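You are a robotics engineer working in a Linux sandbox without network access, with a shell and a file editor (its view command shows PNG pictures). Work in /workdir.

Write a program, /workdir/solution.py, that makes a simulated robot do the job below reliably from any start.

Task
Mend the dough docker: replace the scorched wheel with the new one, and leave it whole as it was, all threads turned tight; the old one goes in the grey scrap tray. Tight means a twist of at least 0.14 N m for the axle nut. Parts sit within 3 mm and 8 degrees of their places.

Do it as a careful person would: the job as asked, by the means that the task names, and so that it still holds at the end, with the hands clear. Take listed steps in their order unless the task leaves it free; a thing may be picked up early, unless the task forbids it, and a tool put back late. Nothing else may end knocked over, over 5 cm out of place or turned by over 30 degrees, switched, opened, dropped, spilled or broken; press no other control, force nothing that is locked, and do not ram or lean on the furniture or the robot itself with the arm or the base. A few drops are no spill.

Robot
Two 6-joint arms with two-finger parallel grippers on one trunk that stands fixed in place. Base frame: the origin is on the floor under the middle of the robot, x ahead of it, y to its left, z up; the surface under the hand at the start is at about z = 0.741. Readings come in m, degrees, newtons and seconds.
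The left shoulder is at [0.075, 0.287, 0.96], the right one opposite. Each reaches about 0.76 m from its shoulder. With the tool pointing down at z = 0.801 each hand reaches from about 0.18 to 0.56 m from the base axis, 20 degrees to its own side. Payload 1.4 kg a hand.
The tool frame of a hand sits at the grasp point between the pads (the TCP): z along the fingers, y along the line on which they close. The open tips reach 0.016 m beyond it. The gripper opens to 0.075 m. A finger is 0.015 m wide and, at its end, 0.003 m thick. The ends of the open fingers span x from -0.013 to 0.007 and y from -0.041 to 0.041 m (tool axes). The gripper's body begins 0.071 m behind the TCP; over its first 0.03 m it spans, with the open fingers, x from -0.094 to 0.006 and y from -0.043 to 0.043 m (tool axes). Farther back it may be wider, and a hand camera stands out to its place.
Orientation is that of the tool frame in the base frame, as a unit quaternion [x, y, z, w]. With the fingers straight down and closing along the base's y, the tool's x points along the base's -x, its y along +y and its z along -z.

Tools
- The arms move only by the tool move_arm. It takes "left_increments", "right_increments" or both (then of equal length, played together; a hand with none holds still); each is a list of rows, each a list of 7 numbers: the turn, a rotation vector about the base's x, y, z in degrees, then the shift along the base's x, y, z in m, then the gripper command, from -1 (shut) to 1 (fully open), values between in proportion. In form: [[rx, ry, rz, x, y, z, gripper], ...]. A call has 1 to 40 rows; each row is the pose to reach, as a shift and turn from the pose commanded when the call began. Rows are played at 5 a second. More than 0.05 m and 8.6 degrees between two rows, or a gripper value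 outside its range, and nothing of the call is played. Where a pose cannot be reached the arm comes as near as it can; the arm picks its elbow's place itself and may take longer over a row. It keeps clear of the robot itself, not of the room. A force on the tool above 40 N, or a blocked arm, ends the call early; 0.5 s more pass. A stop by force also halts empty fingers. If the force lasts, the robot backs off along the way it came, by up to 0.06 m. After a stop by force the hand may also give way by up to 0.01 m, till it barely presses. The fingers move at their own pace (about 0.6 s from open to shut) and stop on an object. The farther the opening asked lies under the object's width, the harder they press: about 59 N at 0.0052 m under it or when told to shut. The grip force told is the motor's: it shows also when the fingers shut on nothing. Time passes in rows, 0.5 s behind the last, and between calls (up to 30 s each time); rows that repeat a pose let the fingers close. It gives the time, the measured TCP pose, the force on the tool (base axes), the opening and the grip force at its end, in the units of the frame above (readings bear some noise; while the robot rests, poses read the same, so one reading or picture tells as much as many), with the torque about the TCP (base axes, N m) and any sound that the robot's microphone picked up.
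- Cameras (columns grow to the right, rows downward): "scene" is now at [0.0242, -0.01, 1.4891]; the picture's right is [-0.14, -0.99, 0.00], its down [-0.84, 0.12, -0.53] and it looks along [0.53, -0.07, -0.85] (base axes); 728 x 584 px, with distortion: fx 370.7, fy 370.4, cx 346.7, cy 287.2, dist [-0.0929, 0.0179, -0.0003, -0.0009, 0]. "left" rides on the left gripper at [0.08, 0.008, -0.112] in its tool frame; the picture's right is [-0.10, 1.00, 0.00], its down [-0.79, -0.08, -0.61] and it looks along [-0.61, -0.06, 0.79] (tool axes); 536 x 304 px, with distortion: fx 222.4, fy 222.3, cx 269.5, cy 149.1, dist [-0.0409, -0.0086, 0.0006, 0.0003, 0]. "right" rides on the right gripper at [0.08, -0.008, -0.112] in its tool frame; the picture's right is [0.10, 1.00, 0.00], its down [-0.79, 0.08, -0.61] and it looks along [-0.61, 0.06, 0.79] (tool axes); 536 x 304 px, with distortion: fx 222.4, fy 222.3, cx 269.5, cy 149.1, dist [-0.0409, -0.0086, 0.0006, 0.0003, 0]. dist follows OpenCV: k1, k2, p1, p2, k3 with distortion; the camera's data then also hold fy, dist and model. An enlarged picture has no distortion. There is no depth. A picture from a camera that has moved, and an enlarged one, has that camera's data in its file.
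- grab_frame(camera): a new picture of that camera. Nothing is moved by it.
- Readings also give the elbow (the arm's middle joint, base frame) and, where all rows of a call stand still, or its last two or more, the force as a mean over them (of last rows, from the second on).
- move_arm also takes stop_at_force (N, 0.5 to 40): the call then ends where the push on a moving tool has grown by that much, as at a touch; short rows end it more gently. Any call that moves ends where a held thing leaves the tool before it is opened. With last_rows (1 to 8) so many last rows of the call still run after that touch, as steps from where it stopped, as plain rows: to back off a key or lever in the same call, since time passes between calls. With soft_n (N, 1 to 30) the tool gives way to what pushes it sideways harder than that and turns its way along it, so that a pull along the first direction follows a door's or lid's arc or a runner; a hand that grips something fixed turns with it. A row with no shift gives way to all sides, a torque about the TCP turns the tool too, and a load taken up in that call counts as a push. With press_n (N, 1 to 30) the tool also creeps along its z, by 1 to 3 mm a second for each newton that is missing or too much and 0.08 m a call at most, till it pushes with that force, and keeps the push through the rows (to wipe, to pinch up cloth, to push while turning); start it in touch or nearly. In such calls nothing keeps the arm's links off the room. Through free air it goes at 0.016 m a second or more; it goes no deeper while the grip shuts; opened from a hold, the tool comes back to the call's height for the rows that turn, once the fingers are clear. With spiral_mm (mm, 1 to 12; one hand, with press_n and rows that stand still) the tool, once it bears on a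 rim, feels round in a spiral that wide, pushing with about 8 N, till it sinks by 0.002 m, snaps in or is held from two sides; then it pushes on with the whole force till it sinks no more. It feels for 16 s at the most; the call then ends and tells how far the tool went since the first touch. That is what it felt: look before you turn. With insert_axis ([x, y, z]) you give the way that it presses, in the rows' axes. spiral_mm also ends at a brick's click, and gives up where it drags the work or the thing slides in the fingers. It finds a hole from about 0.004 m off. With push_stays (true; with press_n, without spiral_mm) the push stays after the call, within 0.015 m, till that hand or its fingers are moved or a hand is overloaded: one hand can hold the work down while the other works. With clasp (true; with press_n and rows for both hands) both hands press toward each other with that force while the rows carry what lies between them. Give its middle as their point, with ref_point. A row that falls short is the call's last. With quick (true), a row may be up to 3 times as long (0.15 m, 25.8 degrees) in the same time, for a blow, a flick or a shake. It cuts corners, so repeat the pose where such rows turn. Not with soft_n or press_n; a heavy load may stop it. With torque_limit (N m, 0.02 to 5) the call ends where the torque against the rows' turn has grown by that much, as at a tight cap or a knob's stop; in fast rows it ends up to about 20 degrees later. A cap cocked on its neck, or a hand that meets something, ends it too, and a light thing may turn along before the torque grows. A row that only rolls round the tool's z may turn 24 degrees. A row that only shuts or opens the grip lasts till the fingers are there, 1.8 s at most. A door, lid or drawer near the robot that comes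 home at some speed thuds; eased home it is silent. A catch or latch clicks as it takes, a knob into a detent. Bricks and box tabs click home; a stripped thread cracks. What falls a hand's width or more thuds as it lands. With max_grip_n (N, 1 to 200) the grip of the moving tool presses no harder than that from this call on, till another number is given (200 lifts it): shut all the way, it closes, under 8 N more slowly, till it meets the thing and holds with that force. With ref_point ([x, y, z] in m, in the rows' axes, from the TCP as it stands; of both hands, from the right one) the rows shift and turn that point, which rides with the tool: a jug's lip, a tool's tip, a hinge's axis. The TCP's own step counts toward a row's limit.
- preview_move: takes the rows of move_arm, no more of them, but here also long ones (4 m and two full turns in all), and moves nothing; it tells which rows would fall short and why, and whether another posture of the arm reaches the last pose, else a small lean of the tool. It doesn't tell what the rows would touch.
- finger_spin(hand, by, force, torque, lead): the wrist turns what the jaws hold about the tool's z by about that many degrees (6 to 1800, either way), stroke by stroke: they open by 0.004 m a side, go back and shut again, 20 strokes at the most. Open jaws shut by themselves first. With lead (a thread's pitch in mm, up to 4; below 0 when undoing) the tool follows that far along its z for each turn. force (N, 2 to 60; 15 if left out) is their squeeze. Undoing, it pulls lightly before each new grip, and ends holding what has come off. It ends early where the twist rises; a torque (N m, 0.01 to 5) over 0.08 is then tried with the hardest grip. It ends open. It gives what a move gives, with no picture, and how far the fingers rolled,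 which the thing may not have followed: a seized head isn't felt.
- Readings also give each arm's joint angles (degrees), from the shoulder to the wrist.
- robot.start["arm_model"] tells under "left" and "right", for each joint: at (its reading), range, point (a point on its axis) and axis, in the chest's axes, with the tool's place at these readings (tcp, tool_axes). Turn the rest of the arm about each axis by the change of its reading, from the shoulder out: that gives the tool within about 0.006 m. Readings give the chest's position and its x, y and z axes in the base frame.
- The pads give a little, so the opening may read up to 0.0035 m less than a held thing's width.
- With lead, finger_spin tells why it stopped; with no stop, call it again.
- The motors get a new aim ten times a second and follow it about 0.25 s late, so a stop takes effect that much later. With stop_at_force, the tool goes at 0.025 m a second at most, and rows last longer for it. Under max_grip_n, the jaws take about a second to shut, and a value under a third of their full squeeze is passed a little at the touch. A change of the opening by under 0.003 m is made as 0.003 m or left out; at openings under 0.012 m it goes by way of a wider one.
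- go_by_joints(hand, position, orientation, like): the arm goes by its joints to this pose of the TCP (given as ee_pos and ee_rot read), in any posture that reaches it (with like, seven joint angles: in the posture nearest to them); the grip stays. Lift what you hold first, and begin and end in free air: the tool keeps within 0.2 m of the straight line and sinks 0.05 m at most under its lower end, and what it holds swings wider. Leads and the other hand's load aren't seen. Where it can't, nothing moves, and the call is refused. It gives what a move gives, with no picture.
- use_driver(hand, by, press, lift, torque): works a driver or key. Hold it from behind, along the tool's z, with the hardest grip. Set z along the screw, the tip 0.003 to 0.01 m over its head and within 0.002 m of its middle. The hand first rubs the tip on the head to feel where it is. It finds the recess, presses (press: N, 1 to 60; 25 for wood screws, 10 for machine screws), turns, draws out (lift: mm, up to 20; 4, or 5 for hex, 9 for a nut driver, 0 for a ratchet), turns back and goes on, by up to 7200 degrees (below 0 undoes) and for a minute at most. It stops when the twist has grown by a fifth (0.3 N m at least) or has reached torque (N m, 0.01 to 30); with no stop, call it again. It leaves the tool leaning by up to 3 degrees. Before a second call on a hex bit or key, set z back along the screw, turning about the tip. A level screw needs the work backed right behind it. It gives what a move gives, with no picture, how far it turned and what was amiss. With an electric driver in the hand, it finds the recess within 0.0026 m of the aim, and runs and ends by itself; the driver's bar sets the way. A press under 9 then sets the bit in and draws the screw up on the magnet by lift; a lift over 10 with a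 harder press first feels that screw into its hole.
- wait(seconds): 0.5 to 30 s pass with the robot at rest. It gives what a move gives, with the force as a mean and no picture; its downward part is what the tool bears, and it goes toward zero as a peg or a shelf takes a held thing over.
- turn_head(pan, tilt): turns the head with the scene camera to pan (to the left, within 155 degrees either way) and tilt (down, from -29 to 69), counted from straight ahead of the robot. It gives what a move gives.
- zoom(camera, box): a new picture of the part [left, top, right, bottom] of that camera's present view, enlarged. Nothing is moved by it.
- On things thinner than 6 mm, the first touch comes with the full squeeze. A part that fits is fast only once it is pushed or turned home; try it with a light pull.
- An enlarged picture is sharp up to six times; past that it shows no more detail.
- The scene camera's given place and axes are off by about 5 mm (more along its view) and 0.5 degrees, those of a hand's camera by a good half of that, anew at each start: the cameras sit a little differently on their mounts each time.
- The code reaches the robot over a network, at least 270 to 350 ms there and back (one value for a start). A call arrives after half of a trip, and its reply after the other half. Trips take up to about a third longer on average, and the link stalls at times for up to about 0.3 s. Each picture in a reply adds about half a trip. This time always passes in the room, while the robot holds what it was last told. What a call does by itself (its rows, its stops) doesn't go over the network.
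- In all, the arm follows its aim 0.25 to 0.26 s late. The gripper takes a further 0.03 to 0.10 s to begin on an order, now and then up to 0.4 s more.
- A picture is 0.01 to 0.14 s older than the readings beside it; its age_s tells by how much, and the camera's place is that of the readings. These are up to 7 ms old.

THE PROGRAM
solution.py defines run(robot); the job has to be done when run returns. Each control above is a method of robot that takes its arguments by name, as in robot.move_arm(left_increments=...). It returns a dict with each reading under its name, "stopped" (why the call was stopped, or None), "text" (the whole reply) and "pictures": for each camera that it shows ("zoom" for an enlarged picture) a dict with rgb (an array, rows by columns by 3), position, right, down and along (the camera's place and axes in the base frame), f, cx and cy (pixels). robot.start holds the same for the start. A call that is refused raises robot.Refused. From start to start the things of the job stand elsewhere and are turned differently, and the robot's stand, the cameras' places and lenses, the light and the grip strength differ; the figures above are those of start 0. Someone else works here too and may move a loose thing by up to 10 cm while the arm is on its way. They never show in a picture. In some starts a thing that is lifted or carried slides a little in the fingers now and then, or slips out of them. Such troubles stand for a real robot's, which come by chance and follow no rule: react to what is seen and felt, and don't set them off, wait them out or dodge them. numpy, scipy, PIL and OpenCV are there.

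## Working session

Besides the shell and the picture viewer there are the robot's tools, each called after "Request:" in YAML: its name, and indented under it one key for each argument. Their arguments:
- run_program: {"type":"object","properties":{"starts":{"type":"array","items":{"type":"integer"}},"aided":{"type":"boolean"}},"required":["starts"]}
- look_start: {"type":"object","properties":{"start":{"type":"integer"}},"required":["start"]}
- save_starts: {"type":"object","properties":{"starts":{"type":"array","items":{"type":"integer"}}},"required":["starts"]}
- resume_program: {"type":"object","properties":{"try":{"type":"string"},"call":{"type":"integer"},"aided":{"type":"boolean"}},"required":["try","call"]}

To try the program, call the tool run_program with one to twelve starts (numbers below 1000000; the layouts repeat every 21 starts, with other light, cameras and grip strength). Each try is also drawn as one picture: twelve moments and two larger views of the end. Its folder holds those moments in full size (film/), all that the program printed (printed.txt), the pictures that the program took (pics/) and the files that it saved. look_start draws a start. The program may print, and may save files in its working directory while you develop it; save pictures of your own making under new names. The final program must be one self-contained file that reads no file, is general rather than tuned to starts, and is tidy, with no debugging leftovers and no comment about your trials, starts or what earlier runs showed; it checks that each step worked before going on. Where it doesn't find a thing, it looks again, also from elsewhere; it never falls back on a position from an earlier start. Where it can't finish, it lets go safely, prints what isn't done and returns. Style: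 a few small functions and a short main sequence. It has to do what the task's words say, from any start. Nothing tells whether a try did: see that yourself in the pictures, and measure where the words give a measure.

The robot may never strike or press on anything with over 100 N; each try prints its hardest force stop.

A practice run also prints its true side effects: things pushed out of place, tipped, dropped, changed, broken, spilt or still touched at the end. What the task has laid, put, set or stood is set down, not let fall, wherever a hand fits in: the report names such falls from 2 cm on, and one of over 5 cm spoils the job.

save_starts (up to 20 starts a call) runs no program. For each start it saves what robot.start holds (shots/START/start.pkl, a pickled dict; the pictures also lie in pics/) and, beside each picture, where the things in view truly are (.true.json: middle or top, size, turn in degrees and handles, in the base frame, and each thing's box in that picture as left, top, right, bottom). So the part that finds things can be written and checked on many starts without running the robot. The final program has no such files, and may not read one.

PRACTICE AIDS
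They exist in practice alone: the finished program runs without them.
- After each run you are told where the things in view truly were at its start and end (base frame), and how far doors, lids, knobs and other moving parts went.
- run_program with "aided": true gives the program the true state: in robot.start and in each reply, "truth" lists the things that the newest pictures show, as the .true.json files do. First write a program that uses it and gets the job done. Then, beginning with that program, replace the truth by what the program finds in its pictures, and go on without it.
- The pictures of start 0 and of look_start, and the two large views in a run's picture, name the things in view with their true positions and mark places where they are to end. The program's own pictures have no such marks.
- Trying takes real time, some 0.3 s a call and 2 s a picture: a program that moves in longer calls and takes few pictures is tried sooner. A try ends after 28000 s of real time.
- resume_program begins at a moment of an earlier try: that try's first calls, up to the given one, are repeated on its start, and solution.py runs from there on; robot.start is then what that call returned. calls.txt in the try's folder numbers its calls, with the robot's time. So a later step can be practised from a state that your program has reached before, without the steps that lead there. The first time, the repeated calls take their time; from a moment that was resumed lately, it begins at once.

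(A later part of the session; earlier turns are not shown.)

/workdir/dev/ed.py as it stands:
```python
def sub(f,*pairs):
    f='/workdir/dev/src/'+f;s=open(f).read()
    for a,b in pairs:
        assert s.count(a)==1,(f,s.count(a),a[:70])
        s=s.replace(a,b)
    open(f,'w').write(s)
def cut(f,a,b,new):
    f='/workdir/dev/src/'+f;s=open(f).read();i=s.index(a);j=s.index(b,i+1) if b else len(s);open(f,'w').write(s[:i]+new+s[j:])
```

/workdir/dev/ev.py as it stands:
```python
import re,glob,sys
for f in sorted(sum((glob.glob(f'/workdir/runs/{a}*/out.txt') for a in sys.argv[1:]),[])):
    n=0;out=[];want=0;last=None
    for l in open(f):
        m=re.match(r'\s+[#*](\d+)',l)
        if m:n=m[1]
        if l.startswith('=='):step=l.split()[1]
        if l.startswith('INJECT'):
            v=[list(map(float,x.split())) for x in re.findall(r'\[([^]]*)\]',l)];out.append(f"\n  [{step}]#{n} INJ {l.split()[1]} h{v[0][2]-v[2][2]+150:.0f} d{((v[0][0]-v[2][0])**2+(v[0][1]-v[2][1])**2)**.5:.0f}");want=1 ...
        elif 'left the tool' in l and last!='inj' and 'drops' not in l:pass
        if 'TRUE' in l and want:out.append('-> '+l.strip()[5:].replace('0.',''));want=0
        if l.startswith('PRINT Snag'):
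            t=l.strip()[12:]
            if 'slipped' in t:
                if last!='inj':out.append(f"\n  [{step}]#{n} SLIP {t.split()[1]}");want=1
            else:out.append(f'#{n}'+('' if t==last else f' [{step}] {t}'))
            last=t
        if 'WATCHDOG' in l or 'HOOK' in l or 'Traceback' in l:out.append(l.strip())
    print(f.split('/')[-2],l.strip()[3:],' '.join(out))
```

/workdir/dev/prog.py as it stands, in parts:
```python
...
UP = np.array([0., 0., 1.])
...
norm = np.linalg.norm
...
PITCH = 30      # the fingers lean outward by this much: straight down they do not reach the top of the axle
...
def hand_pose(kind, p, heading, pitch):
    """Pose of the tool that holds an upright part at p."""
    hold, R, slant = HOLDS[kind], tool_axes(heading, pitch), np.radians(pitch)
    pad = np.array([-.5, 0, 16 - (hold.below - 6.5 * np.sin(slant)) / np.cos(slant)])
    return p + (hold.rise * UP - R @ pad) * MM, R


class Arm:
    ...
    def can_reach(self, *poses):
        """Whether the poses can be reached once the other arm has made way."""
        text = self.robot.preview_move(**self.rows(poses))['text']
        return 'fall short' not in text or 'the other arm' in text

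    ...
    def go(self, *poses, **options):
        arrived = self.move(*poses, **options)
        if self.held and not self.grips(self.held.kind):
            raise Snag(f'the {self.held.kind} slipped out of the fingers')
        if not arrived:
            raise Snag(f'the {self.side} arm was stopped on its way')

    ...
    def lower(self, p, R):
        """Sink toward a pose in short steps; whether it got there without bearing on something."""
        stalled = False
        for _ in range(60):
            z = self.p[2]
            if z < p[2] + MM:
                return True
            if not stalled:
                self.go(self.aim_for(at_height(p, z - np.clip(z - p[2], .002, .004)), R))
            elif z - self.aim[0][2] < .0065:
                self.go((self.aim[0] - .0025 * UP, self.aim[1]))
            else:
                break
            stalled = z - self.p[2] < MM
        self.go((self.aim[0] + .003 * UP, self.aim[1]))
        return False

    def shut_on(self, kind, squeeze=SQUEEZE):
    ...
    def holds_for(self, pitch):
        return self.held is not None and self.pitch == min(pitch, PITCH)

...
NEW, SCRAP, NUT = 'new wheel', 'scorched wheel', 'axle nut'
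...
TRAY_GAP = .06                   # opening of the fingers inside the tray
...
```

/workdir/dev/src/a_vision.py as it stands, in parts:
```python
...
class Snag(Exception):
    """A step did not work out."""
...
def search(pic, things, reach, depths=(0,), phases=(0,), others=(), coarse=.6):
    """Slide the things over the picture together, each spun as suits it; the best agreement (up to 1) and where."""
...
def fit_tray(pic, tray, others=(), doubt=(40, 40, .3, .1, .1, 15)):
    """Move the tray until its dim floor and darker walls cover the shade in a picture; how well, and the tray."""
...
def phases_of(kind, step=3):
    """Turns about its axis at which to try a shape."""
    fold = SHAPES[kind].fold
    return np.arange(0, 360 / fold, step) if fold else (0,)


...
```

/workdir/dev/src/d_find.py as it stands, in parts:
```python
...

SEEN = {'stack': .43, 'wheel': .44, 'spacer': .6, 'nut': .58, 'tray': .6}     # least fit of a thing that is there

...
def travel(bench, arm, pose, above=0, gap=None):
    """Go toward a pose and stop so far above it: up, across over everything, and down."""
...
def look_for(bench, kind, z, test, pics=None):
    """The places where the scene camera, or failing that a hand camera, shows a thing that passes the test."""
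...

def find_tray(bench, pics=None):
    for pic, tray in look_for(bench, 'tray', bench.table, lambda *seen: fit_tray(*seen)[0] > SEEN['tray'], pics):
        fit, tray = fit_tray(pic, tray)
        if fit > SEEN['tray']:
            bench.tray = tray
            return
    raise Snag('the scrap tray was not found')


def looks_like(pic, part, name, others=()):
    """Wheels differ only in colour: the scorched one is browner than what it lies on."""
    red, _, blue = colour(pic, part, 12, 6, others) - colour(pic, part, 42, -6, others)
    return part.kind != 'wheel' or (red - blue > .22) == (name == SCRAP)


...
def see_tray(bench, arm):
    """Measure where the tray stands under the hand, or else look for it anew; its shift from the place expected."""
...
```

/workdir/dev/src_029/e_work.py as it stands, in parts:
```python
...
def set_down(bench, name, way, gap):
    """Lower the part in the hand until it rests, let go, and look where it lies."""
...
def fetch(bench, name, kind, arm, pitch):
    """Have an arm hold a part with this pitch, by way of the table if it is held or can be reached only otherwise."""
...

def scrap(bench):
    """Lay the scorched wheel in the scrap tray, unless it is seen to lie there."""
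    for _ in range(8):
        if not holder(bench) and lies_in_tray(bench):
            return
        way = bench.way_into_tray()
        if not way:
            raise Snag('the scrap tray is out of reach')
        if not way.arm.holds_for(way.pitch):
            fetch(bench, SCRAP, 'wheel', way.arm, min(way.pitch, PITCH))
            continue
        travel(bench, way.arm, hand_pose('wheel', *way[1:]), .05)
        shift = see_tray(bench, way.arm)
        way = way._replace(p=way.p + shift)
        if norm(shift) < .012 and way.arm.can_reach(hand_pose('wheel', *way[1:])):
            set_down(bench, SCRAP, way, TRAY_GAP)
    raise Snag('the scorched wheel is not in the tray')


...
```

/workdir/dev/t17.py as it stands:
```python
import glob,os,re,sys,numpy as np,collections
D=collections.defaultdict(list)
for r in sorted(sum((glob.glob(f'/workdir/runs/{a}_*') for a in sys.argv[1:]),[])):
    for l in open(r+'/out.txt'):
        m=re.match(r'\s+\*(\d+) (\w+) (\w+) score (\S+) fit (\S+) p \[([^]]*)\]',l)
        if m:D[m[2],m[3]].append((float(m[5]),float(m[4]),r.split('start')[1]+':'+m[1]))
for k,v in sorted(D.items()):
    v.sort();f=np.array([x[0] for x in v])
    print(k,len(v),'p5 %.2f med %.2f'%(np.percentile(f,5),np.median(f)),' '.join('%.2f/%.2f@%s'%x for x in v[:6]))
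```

```bash
cd /workdir/dev; python3 - <<'E'
from ed import *
cut('d_find.py','def find_tray','def looks_like','''def find_tray(bench, pics=None):
    for pic, tray in look_for(bench, 'tray', bench.table, lambda pic, tray: fit_tray(pic, tray)[0] > .5, pics):
        score, (tray,) = search(pic, [tray], .01, phases=phases_of('tray'), coarse=1.6)
        if score > .6:
            _, bench.tray = fit_tray(pic, tray)
            return
    raise Snag('the scrap tray was not found')


''')
sub('d_find.py',("'tray': .6} ","'tray': .68} "))
sub('e_work.py',('''def scrap(bench):''','''def lay_in_tray(bench, way):
    """Follow the tray as the hand camera shows it, and set the wheel down once it is over its spot."""
    for _ in range(4):
        travel(bench, way.arm, hand_pose('wheel', *way[1:]), .05)
        shift = see_tray(bench, way.arm)
        way = way._replace(p=way.p + shift)
        if norm(shift) > .03 or not way.arm.can_reach(hand_pose('wheel', *way[1:])):
            return
        if norm(shift) < .01:
            return set_down(bench, SCRAP, way, TRAY_GAP)


def scrap(bench):'''),
('''        if not way.arm.holds_for(way.pitch):
            fetch(bench, SCRAP, 'wheel', way.arm, min(way.pitch, PITCH))
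            continue
        travel(bench, way.arm, hand_pose('wheel', *way[1:]), .05)
        shift = see_tray(bench, way.arm)
        way = way._replace(p=way.p + shift)
        if norm(shift) < .012 and way.arm.can_reach(hand_pose('wheel', *way[1:])):
            set_down(bench, SCRAP, way, TRAY_GAP)
''','''        if way.arm.holds_for(way.pitch):
            lay_in_tray(bench, way)
        else:
            fetch(bench, SCRAP, 'wheel', way.arm, min(way.pitch, PITCH))
'''))
E
./build.sh; awk '/== 7/,/== 8/' ../runs/029_start59/out.txt | sed -E 's/ t[0-9]+\/[0-9]+//; s/\[ +/[/g; s/ +/ /g; s/(lag \[[^]]*\]) \[[^]]*\]/\1/' | cut -c1-150; grep -n -B8 -A3 "SIDE docker frame 0.483" ../runs/029_start64/out.txt | sed -E 's/ t[0-9]+\/[0-9]+//; s/\[ +/[/g; s/ +/ /g; s/(lag \[[^]]*\]) \[[^]]*\]/\1/' | cut -c1-150
```

```text
== 7 scrap () call 283 t545 real 1935s cpu 58s
 way way_into_tray wheel ('left', '[686.5 85.6 771.7]', 'swing -24', 50, '[-3.5 30.0]')
 #285 l travel p [645.1 88.7 963.1] lag [0.2 -6.6 2.0] h-42 F [-9.1 2.9 -2.0] Mz 0.12 w 52.7 
 #286 l travel p [677.6 98.3 832.7] lag [-0.3 -4.2 -1.1] h-43 F [4.8 -1.5 -1.0] Mz -0.02 w 52.7 
 *287 see_tray tray score 0.86 fit 0.77 p [711.9 68.4 748.6] tilt [-3.1 0.3] yaw 100
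 #289 l settle p [686.8 89.1 795.7] lag [0.9 -0.1 -0.2] h-43 F [-5.8 1.3 1.2] Mz -0.03 w 52.7 
 #290 l lower p [687.7 88.3 792.3] lag [1.0 0.6 -0.8] h-43 F [-1.7 0.7 1.6] Mz -0.02 w 52.7 
 #291 l lower p [688.0 88.6 788.8] lag [0.7 1.0 -0.2] h-43 F [-1.5 0.3 0.4] Mz -0.03 w 52.7 
 #292 l lower p [687.8 88.2 784.6] lag [0.7 1.8 0.0] h-43 F [-5.9 1.8 1.1] Mz -0.02 w 52.7 
 #293 l lower p [687.5 89.0 780.3] lag [0.9 1.8 0.3] h-43 F [7.1 -2.0 -1.6] Mz -0.03 w 52.7 
 #294 l lower p [689.7 88.6 777.8] lag [-1.1 2.2 -1.2] h-43 F [6.8 -1.4 -1.6] Mz -0.04 w 52.6 
 #295 l lower p [689.3 89.5 777.2] lag [-2.6 1.7 -4.6] h-43 F [5.1 -2.3 -1.0] Mz -0.01 w 52.6 
 #296 l lower p [689.0 88.4 775.8] lag [-2.3 2.8 -5.7] h-43 F [1.8 -1.4 0.3] Mz 0.00 w 52.6 
 #297 l lower p [690.9 90.5 774.8] lag [-5.5 1.3 -8.7] h-43 F [-6.5 2.0 1.9] Mz 0.04 w 52.6 
 #298 l lower p [690.8 90.1 774.4] lag [-8.5 0.2 -12.3] h-43 F [-7.2 1.6 2.3] Mz 0.02 w 52.6 
 #299 l lower p [690.2 88.2 775.2] lag [-7.9 2.1 -10.1] h-43 F [-1.1 0.3 1.3] Mz 0.01 w 52.6 
 SIDE scrap tray 0.706 0.072 0.758 y-81 t0
 #300 l open p [690.5 88.0 775.0] lag [-8.2 2.3 -9.9] h-43 F [1.9 0.0 0.8] Mz -0.03 w 59.6 
 TRUE scorched wheel 0.701 0.084 0.753 y-110 t0
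 SIDE scrap tray 0.701 0.073 0.758 y-81 t0
 #301 l rise p [681.1 89.4 807.4] lag [1.2 0.9 10.1] h-42 F [-3.9 0.1 0.0] Mz -0.05 w 59.6 
 *302 see_loose wheel score 0.45 fit 0.58 p [692.4 80.6 763.2] tilt [-0.5 0.3] yaw 12
 *302 see_loose wheel score 0.52 fit 0.58 p [692.4 80.7 763.2] tilt [-0.5 0.3] yaw 12
 looks scorched wheel True face [155.0 107.0 70.0] rel 0.78 0.56 0.34
 lean [-0.9 -0.9 0.0] p [692.0 80.9 763.0]
== 8 put_on (6, 'new wheel') call 302 t569 real 1964s cpu 60s
806- lift 7.39
807- #607 l grip_nut p [497.3 35.9 937.9] lag [0.2 -1.2 -2.1] h13 F [-3.9 3.2 -2.0] Mz -0.03 w 48.1 
808- #608 l shut_on p [498.5 34.7 936.6] lag [-1.0 0.0 -0.2] h13 F [0.6 0.9 1.3] Mz 0.03 w 30.2 
809- #609 l spin_nut p [500.9 40.2 933.9] lag [0.8 1.4 -1.1] h-77 F [-5.3 1.0 -0.2] Mz 0.06 w 30.2 
810- #610 l open p [500.8 38.8 934.8] lag [0.9 2.8 -2.0] h-77 F [0.3 0.4 -0.4] Mz 0.01 w 48.3 
811- TRUE axle nut 0.504 0.026 0.913 y-34 t0
812- #611 l grip_nut p [499.0 36.1 938.1] lag [-1.5 -1.4 -2.3] h13 F [3.2 -1.9 1.9] Mz -0.04 w 48.3 
813- #612 l shut_on p [499.3 35.2 936.2] lag [-1.8 -0.5 0.4] h13 F [2.2 -1.4 1.4] Mz -0.03 w 30.2 
814: SIDE docker frame 0.483 -0.061 0.834 y-103 t1
815- #613 l spin_nut p [501.2 40.1 934.7] lag [0.5 1.5 -1.9] h-77 F [5.8 -3.9 2.4] Mz 0.08 w 30.2 
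816- #614 l open p [500.7 40.6 934.2] lag [1.0 1.0 -1.4] h-77 F [-0.9 0.0 0.3] Mz 0.02 w 48.3 
817- TRUE axle nut 0.504 0.026 0.912 y-123 t0
```

```bash
cd /workdir/dev; python3 - <<'E'
from ed import *
sub('b_arm.py',('''        self.go((self.aim[0] + .003 * UP, self.aim[1]))
        return False
''','''        eased = np.clip(self.aim[0] + .003 * UP - self.p, [-.002, -.002, -.007], .002)
        self.go((self.p + eased, self.aim[1]))
        return False
'''))
E
./mk.sh "cap=400"; awk 'length>120' prog.py; python3 -m pyflakes prog.py 2>&1 | head; cp -r src src_030
```

```text
python3.13: No module named pyflakes
```

Request:
run_program:
  starts: [70,72,73,74,75,76,77,79,80,81,82,83]
  aided: true

```text
start 70: the program ran to its end; ended at 1262 s after 698 calls; force stops 0; side effects: none; picture: runs/030_start70/film.png
truly, at the start (base frame, m): spiked wheel middle [0.456, 0.136, 0.764], turned -79.0 degrees; spacer middle [0.456, 0.136, 0.776], turned -79.0 degrees; spiked wheel middle [0.456, 0.136, 0.788], turned -79.0 degrees; spacer middle [0.456, 0.136, 0.8], turned -79.0 degrees; spiked wheel middle [0.456, 0.136, 0.812], turned -79.0 degrees; spacer middle [0.456, 0.136, 0.824], turned -79.0 degrees; new wheel middle [0.557, 0.09, 0.745], turned 123.0 degrees; spacer middle [0.456, 0.136, 0.848], turned -79.0 degrees; spiked wheel middle [0.456, 0.136, 0.86], turned -79.0 degrees; spacer middle [0.456, 0.136, 0.872], turned -79.0 degrees; spiked wheel middle [0.456, 0.136, 0.884], turned -79.0 degrees; axle nut middle [0.456, 0.136, 0.901], turned -79.0 degrees; scorched wheel middle [0.456, 0.136, 0.836], turned -79.0 degrees; grey scrap tray top [0.627, -0.084, 0.743], turned -106.0 degrees; scrap tray middle [0.627, -0.084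, 0.754], turned -106.0 degrees; docker frame middle [0.473, 0.047, 0.828], turned -79.0 degrees
truly, at the end (base frame, m): spiked wheel middle [0.456, 0.135, 0.764], turned -79.0 degrees; spiked wheel middle [0.456, 0.135, 0.788], turned -79.0 degrees; spiked wheel middle [0.455, 0.136, 0.812], turned -77.0 degrees; new wheel middle [0.456, 0.136, 0.836], turned 96.0 degrees; spiked wheel middle [0.455, 0.136, 0.86], turned -76.0 degrees; spiked wheel middle [0.456, 0.136, 0.884], turned -80.0 degrees; axle nut middle [0.456, 0.136, 0.901], turned 77.0 degrees; scorched wheel middle [0.627, -0.086, 0.749], turned -144.0 degrees; grey scrap tray top [0.628, -0.082, 0.743], turned -107.0 degrees
The docker is mended.

start 72: the program ran to its end; ended at 1283 s after 706 calls; force stops 0; side effects: none; picture: runs/030_start72/film.png
truly, at the start (base frame, m): spiked wheel middle [0.493, 0.117, 0.757], turned -84.0 degrees; spiked wheel middle [0.493, 0.117, 0.781], turned -84.0 degrees; spiked wheel middle [0.493, 0.117, 0.805], turned -84.0 degrees; new wheel middle [0.476, 0.375, 0.737], turned -143.0 degrees; spiked wheel middle [0.493, 0.117, 0.852], turned -84.0 degrees; spiked wheel middle [0.493, 0.117, 0.876], turned -84.0 degrees; axle nut middle [0.493, 0.117, 0.896], turned -22.0 degrees; scorched wheel middle [0.493, 0.117, 0.829], turned -84.0 degrees; grey scrap tray top [0.486, -0.209, 0.735], turned -109.0 degrees; docker frame middle [0.502, 0.027, 0.821], turned -84.0 degrees; scrap tray middle [0.486, -0.209, 0.746], turned -109.0 degrees
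truly, at the end (base frame, m): spiked wheel middle [0.493, 0.117, 0.757], turned -85.0 degrees; spiked wheel middle [0.493, 0.117, 0.781], turned -85.0 degrees; spiked wheel middle [0.493, 0.117, 0.805], turned -85.0 degrees; new wheel middle [0.492, 0.117, 0.829], turned -176.0 degrees; spiked wheel middle [0.492, 0.117, 0.852], turned -85.0 degrees; spiked wheel middle [0.492, 0.117, 0.876], turned -79.0 degrees; axle nut middle [0.493, 0.117, 0.894], turned 140.0 degrees; scorched wheel middle [0.472, -0.21, 0.741], turned -82.0 degrees; grey scrap tray top [0.483, -0.209, 0.735], turned -108.0 degrees; scrap tray middle [0.483, -0.209, 0.746], turned -108.0 degrees
The docker is mended.

start 73: the program ran to its end; ended at 1242 s after 695 calls; force stops 0; side effects: none; picture: runs/030_start73/film.png
truly, at the start (base frame, m): spiked wheel middle [0.468, 0.119, 0.763], turned -86.0 degrees; spiked wheel middle [0.468, 0.119, 0.787], turned -86.0 degrees; spiked wheel middle [0.468, 0.119, 0.811], turned -86.0 degrees; new wheel middle [0.586, 0.137, 0.743], turned 51.0 degrees; spiked wheel middle [0.468, 0.119, 0.859], turned -86.0 degrees; spiked wheel middle [0.468, 0.119, 0.883], turned -86.0 degrees; axle nut middle [0.468, 0.119, 0.901], turned -115.0 degrees; scorched wheel middle [0.468, 0.119, 0.835], turned -86.0 degrees; grey scrap tray top [0.62, -0.191, 0.741], turned -72.0 degrees; docker frame middle [0.475, 0.029, 0.827], turned -86.0 degrees
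truly, at the end (base frame, m): spiked wheel middle [0.468, 0.119, 0.763], turned -85.0 degrees; spiked wheel middle [0.468, 0.119, 0.787], turned -85.0 degrees; spiked wheel middle [0.468, 0.119, 0.811], turned -85.0 degrees; new wheel middle [0.467, 0.119, 0.835], turned 52.0 degrees; spiked wheel middle [0.467, 0.119, 0.859], turned -84.0 degrees; spiked wheel middle [0.467, 0.119, 0.883], turned -86.0 degrees; axle nut middle [0.468, 0.119, 0.9], turned 52.0 degrees; scorched wheel middle [0.613, -0.195, 0.747], turned -147.0 degrees; grey scrap tray top [0.62, -0.19, 0.741], turned -72.0 degrees
The docker is mended.

start 74: the program ran to its end; ended at 1228 s after 673 calls; force stops 0; side effects: none; picture: runs/030_start74/film.png
truly, at the start (base frame, m): spiked wheel middle [0.537, 0.246, 0.77], turned -86.0 degrees; spacer middle [0.537, 0.246, 0.782], turned -86.0 degrees; spiked wheel middle [0.537, 0.246, 0.794], turned -86.0 degrees; spacer middle [0.537, 0.246, 0.806], turned -86.0 degrees; spiked wheel middle [0.537, 0.246, 0.818], turned -86.0 degrees; spacer middle [0.537, 0.246, 0.83], turned -86.0 degrees; new wheel middle [0.386, 0.367, 0.75], turned 162.0 degrees; spacer middle [0.537, 0.246, 0.853], turned -86.0 degrees; spiked wheel middle [0.537, 0.246, 0.865], turned -86.0 degrees; spacer middle [0.537, 0.246, 0.877], turned -86.0 degrees; spiked wheel middle [0.537, 0.246, 0.889], turned -86.0 degrees; axle nut middle [0.537, 0.246, 0.908], turned -127.0 degrees; scorched wheel middle [0.537, 0.246, 0.841], turned -86.0 degrees; grey scrap tray top [0.463, -0.106, 0.748], turned -94.0 degrees; scrap tray middle [0.463, -0.106, 0.759], turned -94.0 degrees; docker frame middle [0.543, 0.156, 0.834], turned -86.0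 degrees
truly, at the end (base frame, m): spiked wheel middle [0.536, 0.246, 0.77], turned -86.0 degrees; spiked wheel middle [0.536, 0.246, 0.794], turned -86.0 degrees; spiked wheel middle [0.536, 0.246, 0.818], turned -86.0 degrees; new wheel middle [0.536, 0.245, 0.841], turned 145.0 degrees; spiked wheel middle [0.536, 0.246, 0.865], turned -83.0 degrees; spiked wheel middle [0.536, 0.245, 0.889], turned -71.0 degrees; axle nut middle [0.536, 0.246, 0.907], turned 26.0 degrees; scorched wheel middle [0.463, -0.112, 0.754], turned -125.0 degrees; grey scrap tray top [0.462, -0.108, 0.748], turned -94.0 degrees
The docker is mended.

start 75: the program ran to its end; ended at 1122 s after 637 calls; force stops 0; side effects: none; picture: runs/030_start75/film.png
truly, at the start (base frame, m): spiked wheel middle [0.529, 0.075, 0.766], turned -96.0 degrees; spiked wheel middle [0.529, 0.075, 0.79], turned -96.0 degrees; spiked wheel middle [0.529, 0.075, 0.814], turned -96.0 degrees; new wheel middle [0.458, 0.195, 0.746], turned 64.0 degrees; spiked wheel middle [0.529, 0.075, 0.861], turned -96.0 degrees; spiked wheel middle [0.529, 0.075, 0.885], turned -96.0 degrees; axle nut middle [0.529, 0.075, 0.905], turned -4.0 degrees; scorched wheel middle [0.529, 0.075, 0.837], turned -96.0 degrees; grey scrap tray top [0.462, -0.234, 0.744], turned -111.0 degrees; docker frame middle [0.519, -0.015, 0.83], turned -96.0 degrees; scrap tray middle [0.462, -0.234, 0.755], turned -111.0 degrees
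truly, at the end (base frame, m): spiked wheel middle [0.529, 0.075, 0.766], turned -96.0 degrees; spacer middle [0.529, 0.075, 0.778], turned -96.0 degrees; spiked wheel middle [0.529, 0.075, 0.79], turned -96.0 degrees; spiked wheel middle [0.529, 0.075, 0.814], turned -96.0 degrees; new wheel middle [0.528, 0.075, 0.837], turned 52.0 degrees; spiked wheel middle [0.528, 0.075, 0.861], turned -96.0 degrees; spiked wheel middle [0.528, 0.075, 0.885], turned -92.0 degrees; axle nut middle [0.529, 0.075, 0.903], turned 162.0 degrees; scorched wheel middle [0.458, -0.229, 0.75], turned -101.0 degrees; grey scrap tray top [0.462, -0.234, 0.744], turned -111.0 degrees; scrap tray middle [0.462, -0.234, 0.755], turned -111.0 degrees
The docker is mended.

start 76: the program ran to its end; ended at 1234 s after 681 calls; force stops 0; side effects: none; picture: runs/030_start76/film.png
truly, at the start (base frame, m): spiked wheel middle [0.497, 0.092, 0.759], turned -90.0 degrees; spiked wheel middle [0.497, 0.092, 0.783], turned -90.0 degrees; spiked wheel middle [0.497, 0.092, 0.807], turned -90.0 degrees; new wheel middle [0.425, 0.167, 0.739], turned -103.0 degrees; spiked wheel middle [0.497, 0.092, 0.854], turned -90.0 degrees; spiked wheel middle [0.497, 0.092, 0.878], turned -90.0 degrees; axle nut middle [0.497, 0.092, 0.898], turned 101.0 degrees; scorched wheel middle [0.497, 0.092, 0.831], turned -90.0 degrees; grey scrap tray top [0.52, -0.258, 0.737], turned -54.0 degrees; docker frame middle [0.497, 0.001, 0.823], turned -90.0 degrees; scrap tray middle [0.52, -0.258, 0.748], turned -54.0 degrees
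truly, at the end (base frame, m): spiked wheel middle [0.497, 0.092, 0.759], turned -90.0 degrees; spiked wheel middle [0.497, 0.092, 0.783], turned -90.0 degrees; spiked wheel middle [0.497, 0.092, 0.807], turned -90.0 degrees; new wheel middle [0.497, 0.092, 0.831], turned -88.0 degrees; spiked wheel middle [0.497, 0.091, 0.854], turned -91.0 degrees; spiked wheel middle [0.496, 0.091, 0.878], turned -91.0 degrees; axle nut middle [0.497, 0.091, 0.896], turned -91.0 degrees; scorched wheel middle [0.518, -0.262, 0.743], turned -166.0 degrees; grey scrap tray top [0.52, -0.259, 0.737], turned -54.0 degrees; scrap tray middle [0.52, -0.259, 0.748], turned -54.0 degrees
The docker is mended.

start 77: the program ran to its end; ended at 1249 s after 645 calls; force stops 0; side effects: none; picture: runs/030_start77/film.png
truly, at the start (base frame, m): spiked wheel middle [0.526, 0.089, 0.759], turned -99.0 degrees; spiked wheel middle [0.526, 0.089, 0.782], turned -99.0 degrees; spiked wheel middle [0.526, 0.089, 0.806], turned -99.0 degrees; new wheel middle [0.446, 0.072, 0.739], turned -144.0 degrees; spiked wheel middle [0.526, 0.089, 0.854], turned -99.0 degrees; spiked wheel middle [0.526, 0.089, 0.878], turned -99.0 degrees; axle nut middle [0.526, 0.089, 0.897], turned -157.0 degrees; scorched wheel middle [0.526, 0.089, 0.83], turned -99.0 degrees; grey scrap tray top [0.36, -0.224, 0.737], turned -87.0 degrees; scrap tray middle [0.36, -0.224, 0.748], turned -87.0 degrees; docker frame middle [0.511, 0.0, 0.823], turned -99.0 degrees
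truly, at the end (base frame, m): spiked wheel middle [0.525, 0.089, 0.759], turned -99.0 degrees; spiked wheel middle [0.525, 0.089, 0.782], turned -99.0 degrees; spiked wheel middle [0.525, 0.089, 0.806], turned -99.0 degrees; new wheel middle [0.525, 0.09, 0.83], turned -153.0 degrees; spiked wheel middle [0.525, 0.089, 0.854], turned -100.0 degrees; spiked wheel middle [0.525, 0.089, 0.878], turned -96.0 degrees; axle nut middle [0.525, 0.089, 0.895], turned 11.0 degrees; scorched wheel middle [0.362, -0.229, 0.743], turned -135.0 degrees; grey scrap tray top [0.36, -0.226, 0.737], turned -87.0 degrees; scrap tray middle [0.36, -0.226, 0.748], turned -87.0 degrees
The docker is mended.

start 79: the program ran to its end; ended at 1186 s after 664 calls; force stops 0; side effects: none; picture: runs/030_start79/film.png
truly, at the start (base frame, m): spiked wheel middle [0.51, 0.171, 0.762], turned -93.0 degrees; spacer middle [0.51, 0.171, 0.774], turned -93.0 degrees; spiked wheel middle [0.51, 0.171, 0.786], turned -93.0 degrees; spacer middle [0.51, 0.171, 0.797], turned -93.0 degrees; spiked wheel middle [0.51, 0.171, 0.809], turned -93.0 degrees; spacer middle [0.51, 0.171, 0.821], turned -93.0 degrees; new wheel middle [0.554, 0.3, 0.742], turned -35.0 degrees; spacer middle [0.51, 0.171, 0.845], turned -93.0 degrees; spiked wheel middle [0.51, 0.171, 0.857], turned -93.0 degrees; spacer middle [0.51, 0.171, 0.869], turned -93.0 degrees; spiked wheel middle [0.51, 0.171, 0.881], turned -93.0 degrees; axle nut middle [0.51, 0.171, 0.899], turned 83.0 degrees; scorched wheel middle [0.51, 0.171, 0.833], turned -93.0 degrees; grey scrap tray top [0.429, -0.122, 0.74], turned -89.0 degrees; scrap tray middle [0.429, -0.122, 0.751], turned -89.0 degrees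; docker frame middle [0.505, 0.08, 0.826], turned -93.0 degrees
truly, at the end (base frame, m): spiked wheel middle [0.51, 0.171, 0.762], turned -95.0 degrees; spiked wheel middle [0.51, 0.171, 0.786], turned -95.0 degrees; spiked wheel middle [0.51, 0.171, 0.809], turned -95.0 degrees; new wheel middle [0.51, 0.171, 0.833], turned -52.0 degrees; spiked wheel middle [0.51, 0.171, 0.857], turned -91.0 degrees; spiked wheel middle [0.51, 0.171, 0.881], turned -92.0 degrees; axle nut middle [0.51, 0.171, 0.899], turned -115.0 degrees; scorched wheel middle [0.429, -0.127, 0.746], turned -125.0 degrees; grey scrap tray top [0.428, -0.124, 0.74], turned -88.0 degrees
The docker is mended.

start 80: the program ran to its end; ended at 1229 s after 657 calls; force stops 0; side effects: none; picture: runs/030_start80/film.png
truly, at the start (base frame, m): spiked wheel middle [0.539, 0.232, 0.769], turned -78.0 degrees; spacer middle [0.539, 0.232, 0.781], turned -78.0 degrees; spiked wheel middle [0.539, 0.232, 0.793], turned -78.0 degrees; spacer middle [0.539, 0.232, 0.805], turned -78.0 degrees; spiked wheel middle [0.539, 0.232, 0.817], turned -78.0 degrees; spacer middle [0.539, 0.232, 0.829], turned -78.0 degrees; new wheel middle [0.438, 0.44, 0.749], turned 44.0 degrees; spacer middle [0.539, 0.232, 0.853], turned -78.0 degrees; spiked wheel middle [0.539, 0.232, 0.865], turned -78.0 degrees; spacer middle [0.539, 0.232, 0.877], turned -78.0 degrees; spiked wheel middle [0.539, 0.232, 0.889], turned -78.0 degrees; axle nut middle [0.539, 0.232, 0.907], turned 107.0 degrees; scorched wheel middle [0.539, 0.232, 0.841], turned -78.0 degrees; grey scrap tray top [0.708, 0.074, 0.747], turned -81.0 degrees; docker frame middle [0.558, 0.143, 0.833], turned -78.0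 degrees
truly, at the end (base frame, m): spiked wheel middle [0.538, 0.231, 0.769], turned -77.0 degrees; spiked wheel middle [0.538, 0.231, 0.793], turned -77.0 degrees; spiked wheel middle [0.538, 0.231, 0.817], turned -77.0 degrees; new wheel middle [0.539, 0.231, 0.841], turned 15.0 degrees; spiked wheel middle [0.539, 0.231, 0.865], turned -80.0 degrees; spiked wheel middle [0.538, 0.231, 0.889], turned -73.0 degrees; axle nut middle [0.539, 0.231, 0.906], turned -99.0 degrees; scorched wheel middle [0.695, 0.088, 0.753], turned -108.0 degrees; grey scrap tray top [0.704, 0.073, 0.747], turned -81.0 degrees
The docker is mended.

start 81: the program ran to its end; ended at 1219 s after 704 calls; force stops 0; side effects: none; picture: runs/030_start81/film.png
truly, at the start (base frame, m): spiked wheel middle [0.518, 0.175, 0.759], turned -82.0 degrees; spacer middle [0.518, 0.175, 0.771], turned -82.0 degrees; spiked wheel middle [0.518, 0.175, 0.783], turned -82.0 degrees; spacer middle [0.518, 0.175, 0.795], turned -82.0 degrees; spiked wheel middle [0.518, 0.175, 0.807], turned -82.0 degrees; spacer middle [0.518, 0.175, 0.819], turned -82.0 degrees; new wheel middle [0.576, 0.282, 0.739], turned 98.0 degrees; spacer middle [0.518, 0.175, 0.843], turned -82.0 degrees; spiked wheel middle [0.518, 0.175, 0.854], turned -82.0 degrees; spacer middle [0.518, 0.175, 0.866], turned -82.0 degrees; spiked wheel middle [0.518, 0.175, 0.878], turned -82.0 degrees; axle nut middle [0.518, 0.175, 0.896], turned -82.0 degrees; scorched wheel middle [0.518, 0.175, 0.831], turned -82.0 degrees; grey scrap tray top [0.488, -0.166, 0.737], turned -89.0 degrees; scrap tray middle [0.488, -0.166, 0.748], turned -89.0 degrees; docker frame middle [0.531, 0.085, 0.823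], turned -82.0 degrees
truly, at the end (base frame, m): spiked wheel middle [0.517, 0.176, 0.759], turned -81.0 degrees; spiked wheel middle [0.517, 0.176, 0.783], turned -81.0 degrees; spiked wheel middle [0.517, 0.176, 0.807], turned -81.0 degrees; new wheel middle [0.517, 0.175, 0.831], turned 57.0 degrees; spiked wheel middle [0.517, 0.176, 0.854], turned -81.0 degrees; spiked wheel middle [0.517, 0.176, 0.878], turned -91.0 degrees; axle nut middle [0.517, 0.176, 0.896], turned 88.0 degrees; scorched wheel middle [0.486, -0.154, 0.743], turned -113.0 degrees; grey scrap tray top [0.488, -0.171, 0.737], turned -89.0 degrees
The docker is mended.

start 82: the program ran to its end; ended at 1222 s after 664 calls; force stops 0; side effects: none; picture: runs/030_start82/film.png
truly, at the start (base frame, m): spiked wheel middle [0.442, 0.251, 0.768], turned -82.0 degrees; spacer middle [0.442, 0.251, 0.78], turned -82.0 degrees; spiked wheel middle [0.442, 0.251, 0.792], turned -82.0 degrees; spacer middle [0.442, 0.251, 0.804], turned -82.0 degrees; spiked wheel middle [0.442, 0.251, 0.816], turned -82.0 degrees; spacer middle [0.442, 0.251, 0.828], turned -82.0 degrees; new wheel middle [0.263, 0.268, 0.748], turned 133.0 degrees; spacer middle [0.442, 0.251, 0.851], turned -82.0 degrees; spiked wheel middle [0.442, 0.251, 0.863], turned -82.0 degrees; spacer middle [0.442, 0.251, 0.875], turned -82.0 degrees; spiked wheel middle [0.442, 0.251, 0.887], turned -82.0 degrees; axle nut middle [0.442, 0.251, 0.905], turned 20.0 degrees; scorched wheel middle [0.442, 0.251, 0.839], turned -82.0 degrees; grey scrap tray top [0.561, -0.075, 0.746], turned -79.0 degrees; docker frame middle [0.454, 0.161, 0.832], turned -82.0 degrees; scrap tray middle [0.561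, -0.075, 0.757], turned -79.0 degrees
truly, at the end (base frame, m): spiked wheel middle [0.442, 0.25, 0.768], turned -83.0 degrees; spiked wheel middle [0.442, 0.25, 0.792], turned -83.0 degrees; spiked wheel middle [0.442, 0.25, 0.816], turned -83.0 degrees; new wheel middle [0.442, 0.25, 0.839], turned -165.0 degrees; spiked wheel middle [0.442, 0.25, 0.863], turned -81.0 degrees; spiked wheel middle [0.442, 0.25, 0.887], turned -95.0 degrees; axle nut middle [0.442, 0.25, 0.905], turned -144.0 degrees; scorched wheel middle [0.562, -0.085, 0.752], turned -117.0 degrees; grey scrap tray top [0.561, -0.076, 0.746], turned -79.0 degrees; docker frame middle [0.454, 0.16, 0.832], turned -83.0 degrees
The docker is mended.

start 83: the program ran to its end; ended at 1396 s after 779 calls; force stops 0; side effects: none; picture: runs/030_start83/film.png
truly, at the start (base frame, m): spiked wheel middle [0.501, 0.124, 0.765], turned -87.0 degrees; spacer middle [0.501, 0.124, 0.777], turned -87.0 degrees; spiked wheel middle [0.501, 0.124, 0.789], turned -87.0 degrees; spacer middle [0.501, 0.124, 0.801], turned -87.0 degrees; spiked wheel middle [0.501, 0.124, 0.813], turned -87.0 degrees; spacer middle [0.501, 0.124, 0.825], turned -87.0 degrees; new wheel middle [0.578, 0.206, 0.745], turned -145.0 degrees; spacer middle [0.501, 0.124, 0.848], turned -87.0 degrees; spiked wheel middle [0.501, 0.124, 0.86], turned -87.0 degrees; spacer middle [0.501, 0.124, 0.872], turned -87.0 degrees; spiked wheel middle [0.501, 0.124, 0.884], turned -87.0 degrees; axle nut middle [0.501, 0.124, 0.902], turned -87.0 degrees; scorched wheel middle [0.501, 0.124, 0.837], turned -87.0 degrees; grey scrap tray top [0.659, -0.122, 0.743], turned -105.0 degrees; scrap tray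 middle [0.659, -0.122, 0.754], turned -105.0 degrees; docker frame middle [0.506, 0.033, 0.829], turned -87.0 degrees
truly, at the end (base frame, m): spiked wheel middle [0.501, 0.124, 0.765], turned -87.0 degrees; spiked wheel middle [0.501, 0.124, 0.789], turned -87.0 degrees; spiked wheel middle [0.501, 0.124, 0.813], turned -87.0 degrees; new wheel middle [0.501, 0.124, 0.837], turned -153.0 degrees; spiked wheel middle [0.501, 0.123, 0.86], turned -84.0 degrees; spiked wheel middle [0.501, 0.123, 0.884], turned -93.0 degrees; axle nut middle [0.501, 0.124, 0.902], turned 89.0 degrees; scorched wheel middle [0.675, -0.12, 0.749], turned -132.0 degrees; grey scrap tray top [0.66, -0.122, 0.743], turned -105.0 degrees
The docker is mended.
```

```bash
cd /workdir/dev; python3 ev.py 030; python3 t17.py 030 | cut -c1-130; grep -h SIDE ../runs/030*/out.txt | grep -v "scrap tray" | head; for s in 70 77 83; do awk '/== 13/,/== 14/' ../runs/030_start$s/out.txt | grep " tighten " | sed -E 's/.*(h-?[0-9]+) F.*Mz ([-0-9.]+).*/\2/' | tr '\n' ' '; echo; done; awk '/== 7/,/== 8/' ../runs/030_start81/out.txt | sed -E 's/ t[0-9]+\/[0-9]+//; s/\[ +/[/g; s/ +/ /g; s/(lag \[[^]]*\]) \[[^]]*\]/\1/' | cut -c1-130
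```

```text
030_start70 end call 698 t1230 real 4003s cpu 116s #340 [7] the right arm was stopped on its way.
030_start72 end call 706 t1254 real 4078s cpu 151s #251 [5] the left arm was stopped on its way. #259 #311
030_start73 end call 695 t1211 real 3967s cpu 123s 
030_start74 end call 673 t1198 real 3969s cpu 122s 
  [3]#198 SLIP spacer -> spacer 535 247 854 y-86 t1; spiked wheel 535 247 866 y-82 t1; spacer 535 246 878 y-82 t1
030_start75 end call 637 t1095 real 3788s cpu 110s 
030_start76 end call 681 t1204 real 4032s cpu 118s 
030_start77 end call 645 t1217 real 4013s cpu 127s 
  [5]#256 SLIP spacer -> spacer 346 081 931 y-113 t2
030_start79 end call 664 t1156 real 3827s cpu 123s 
030_start80 end call 657 t1196 real 4305s cpu 140s 
030_start81 end call 704 t1191 real 4095s cpu 118s 
030_start82 end call 664 t1191 real 3958s cpu 125s 
030_start83 end call 779 t1366 real 4153s cpu 144s #338 [7] the right arm was stopped on its way. #407 [8] no free spot was found for the new wheel.
('calibrate', 'finger') 24 p5 0.87 med 0.94 0.86/0.82@75:4 0.87/0.85@72:4 0.90/0.91@73:2 0.92/0.91@79:4 0.92/0.93@77:4 0.93/0.90@7
('find_docker', 'wheel') 12 p5 0.55 med 0.60 0.54/0.37@73:11 0.55/0.39@70:12 0.56/0.41@76:11 0.59/0.45@79:12 0.59/0.46@72:11 0.60/
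('find_part', 'nut') 1 p5 0.87 med 0.87 0.87/0.82@72:548
('find_part', 'spacer') 1 p5 0.96 med 0.96 0.96/0.96@77:266
('find_part', 'wheel') 27 p5 0.54 med 0.68 0.50/0.38@83:371 0.51/0.49@73:13 0.62/0.53@70:698 0.64/0.56@80:301 0.64/0.57@80:657 0.6
('lift_over', 'nut') 413 p5 0.72 med 0.78 0.31/0.36@80:597 0.31/0.36@80:633 0.32/0.35@80:62 0.32/0.36@79:23 0.32/0.40@80:116 0.33/
('lift_over', 'spacer') 102 p5 0.81 med 0.89 0.80/0.73@72:254 0.80/0.77@72:254 0.81/0.63@75:444 0.81/0.66@83:262 0.81/0.74@70:263 
('lift_over', 'wheel') 142 p5 0.60 med 0.66 0.57/0.50@77:420 0.57/0.51@83:475 0.58/0.49@83:475 0.58/0.50@77:420 0.59/0.41@83:561 0
('see_axle', 'nut') 74 p5 0.51 med 0.70 0.51/0.44@75:16 0.51/0.44@79:17 0.51/0.44@83:17 0.51/0.47@75:16 0.51/0.47@79:17 0.51/0.50@
('see_axle', 'spacer') 419 p5 0.24 med 0.57 0.17/0.19@82:271 0.18/0.20@72:380 0.20/0.21@72:288 0.20/0.21@72:380 0.20/0.21@79:274 0
('see_axle', 'wheel') 648 p5 0.47 med 0.60 0.42/0.37@79:464 0.43/0.36@79:464 0.43/0.38@74:402 0.44/0.36@83:520 0.44/0.36@83:593 0.
('see_loose', 'nut') 26 p5 0.33 med 0.82 0.18/0.23@72:543 0.19/0.24@72:543 0.76/0.76@82:159 0.77/0.77@74:163 0.79/0.76@72:163 0.80
('see_loose', 'spacer') 47 p5 0.90 med 0.96 0.87/0.90@79:270 0.89/0.90@82:217 0.90/0.91@75:329 0.90/0.91@79:351 0.90/0.92@75:249 0
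('see_loose', 'wheel') 107 p5 0.49 med 0.63 0.02/0.15@83:366 0.22/0.42@80:295 0.23/0.31@80:295 0.29/0.35@72:333 0.32/0.34@72:333 0
0.21 0.24 0.27 0.28 0.25 0.14 0.19 0.31 0.49 0.60 
0.17 0.11 0.20 0.20 0.21 0.30 0.28 0.27 0.35 0.45 0.46 
0.14 0.21 0.27 0.32 0.27 0.36 0.40 0.46 
== 7 scrap () call 296 t556 real 1829s cpu 54s
 way way_into_tray wheel ('left', '[477.5 -153.2 744.0]', 'swing 0', 30, '[10.0 30.0]')
 #298 l travel p [450.0 -113.6 946.4] lag [-1.6 -2.2 0.8] h-47 F [-5.7 5.8 -1.8] Mz -0.05 w 53.0 
 #299 l travel p [469.9 -147.8 801.8] lag [2.5 -0.0 4.1] h-47 F [6.1 -7.1 -1.2] Mz 0.00 w 53.0 
 #302 l travel p [474.9 -149.5 811.3] lag [-0.2 2.1 -5.4] h-47 F [-2.5 2.7 -0.2] Mz -0.01 w 53.0 
 #305 l settle p [477.9 -158.9 782.3] lag [-2.4 -0.6 -3.4] h-47 F [-0.3 1.6 -0.5] Mz 0.02 w 53.0 
 #306 l lower p [473.2 -159.0 775.4] lag [-0.0 -1.1 -0.5] h-47 F [-4.3 4.1 0.6] Mz -0.04 w 53.0 
 #307 l lower p [477.4 -160.2 776.0] lag [-1.9 -0.4 -3.7] h-47 F [-2.6 1.8 0.6] Mz -0.02 w 53.0 
 #308 l lower p [478.4 -160.2 774.2] lag [-2.9 -0.4 -4.4] h-47 F [-1.6 1.7 0.0] Mz -0.02 w 53.0 
 #309 l lower p [470.9 -160.4 764.9] lag [1.7 0.5 2.9] h-47 F [5.4 -6.3 -1.5] Mz 0.01 w 53.0 
 #310 l settle p [477.0 -161.0 770.0] lag [0.3 2.1 -2.2] h-47 F [1.9 -1.4 0.1] Mz 0.01 w 53.0 
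 #311 l settle p [476.1 -157.5 768.0] lag [-0.3 0.1 -0.2] h-47 F [-3.8 4.1 2.1] Mz -0.05 w 53.0 
 #312 l lower p [473.6 -161.1 763.7] lag [1.6 1.7 0.1] h-47 F [1.5 -0.2 0.9] Mz -0.04 w 53.0 
 SIDE scrap tray 0.490 -0.168 0.748 y-89 t0
 #313 l lower p [476.9 -161.3 764.2] lag [0.3 3.5 -4.4] h-47 F [-4.6 4.1 0.6] Mz 0.08 w 53.0 
 #314 l lower p [476.0 -161.5 763.4] lag [1.2 3.7 -6.1] h-47 F [0.2 -1.1 0.1] Mz 0.01 w 53.0 
 #315 l lower p [476.9 -162.3 763.8] lag [0.3 4.5 -9.0] h-47 F [2.4 -3.4 1.6] Mz 0.02 w 53.0 
 #316 l lower p [478.9 -162.2 763.9] lag [-1.7 1.9 -6.1] h-47 F [-1.7 2.3 1.8] Mz -0.01 w 53.0 
 SIDE scrap tray 0.489 -0.171 0.748 y-89 t0
 #317 l open p [478.4 -163.2 764.2] lag [-1.2 2.9 -6.4] h-47 F [0.6 -1.4 1.5] Mz -0.02 w 60.0 
 TRUE scorched wheel 0.486 -0.155 0.743 y-112 t0
 #318 l rise p [471.9 -154.3 798.1] lag [1.3 2.0 2.8] h-47 F [2.1 -1.9 0.6] Mz -0.04 w 60.0 
 *319 see_loose wheel score 0.58 fit 0.67 p [479.6 -168.7 751.0] tilt [0.5 1.3] yaw 9
 looks scorched wheel True face [103.0 70.5 38.0] rel 0.12 -0.19 -0.60
 lean [2.1 1.5 0.0] p [480.0 -167.6 750.8]
== 8 put_on (6, 'new wheel') call 319 t584 real 1857s cpu 55s
```

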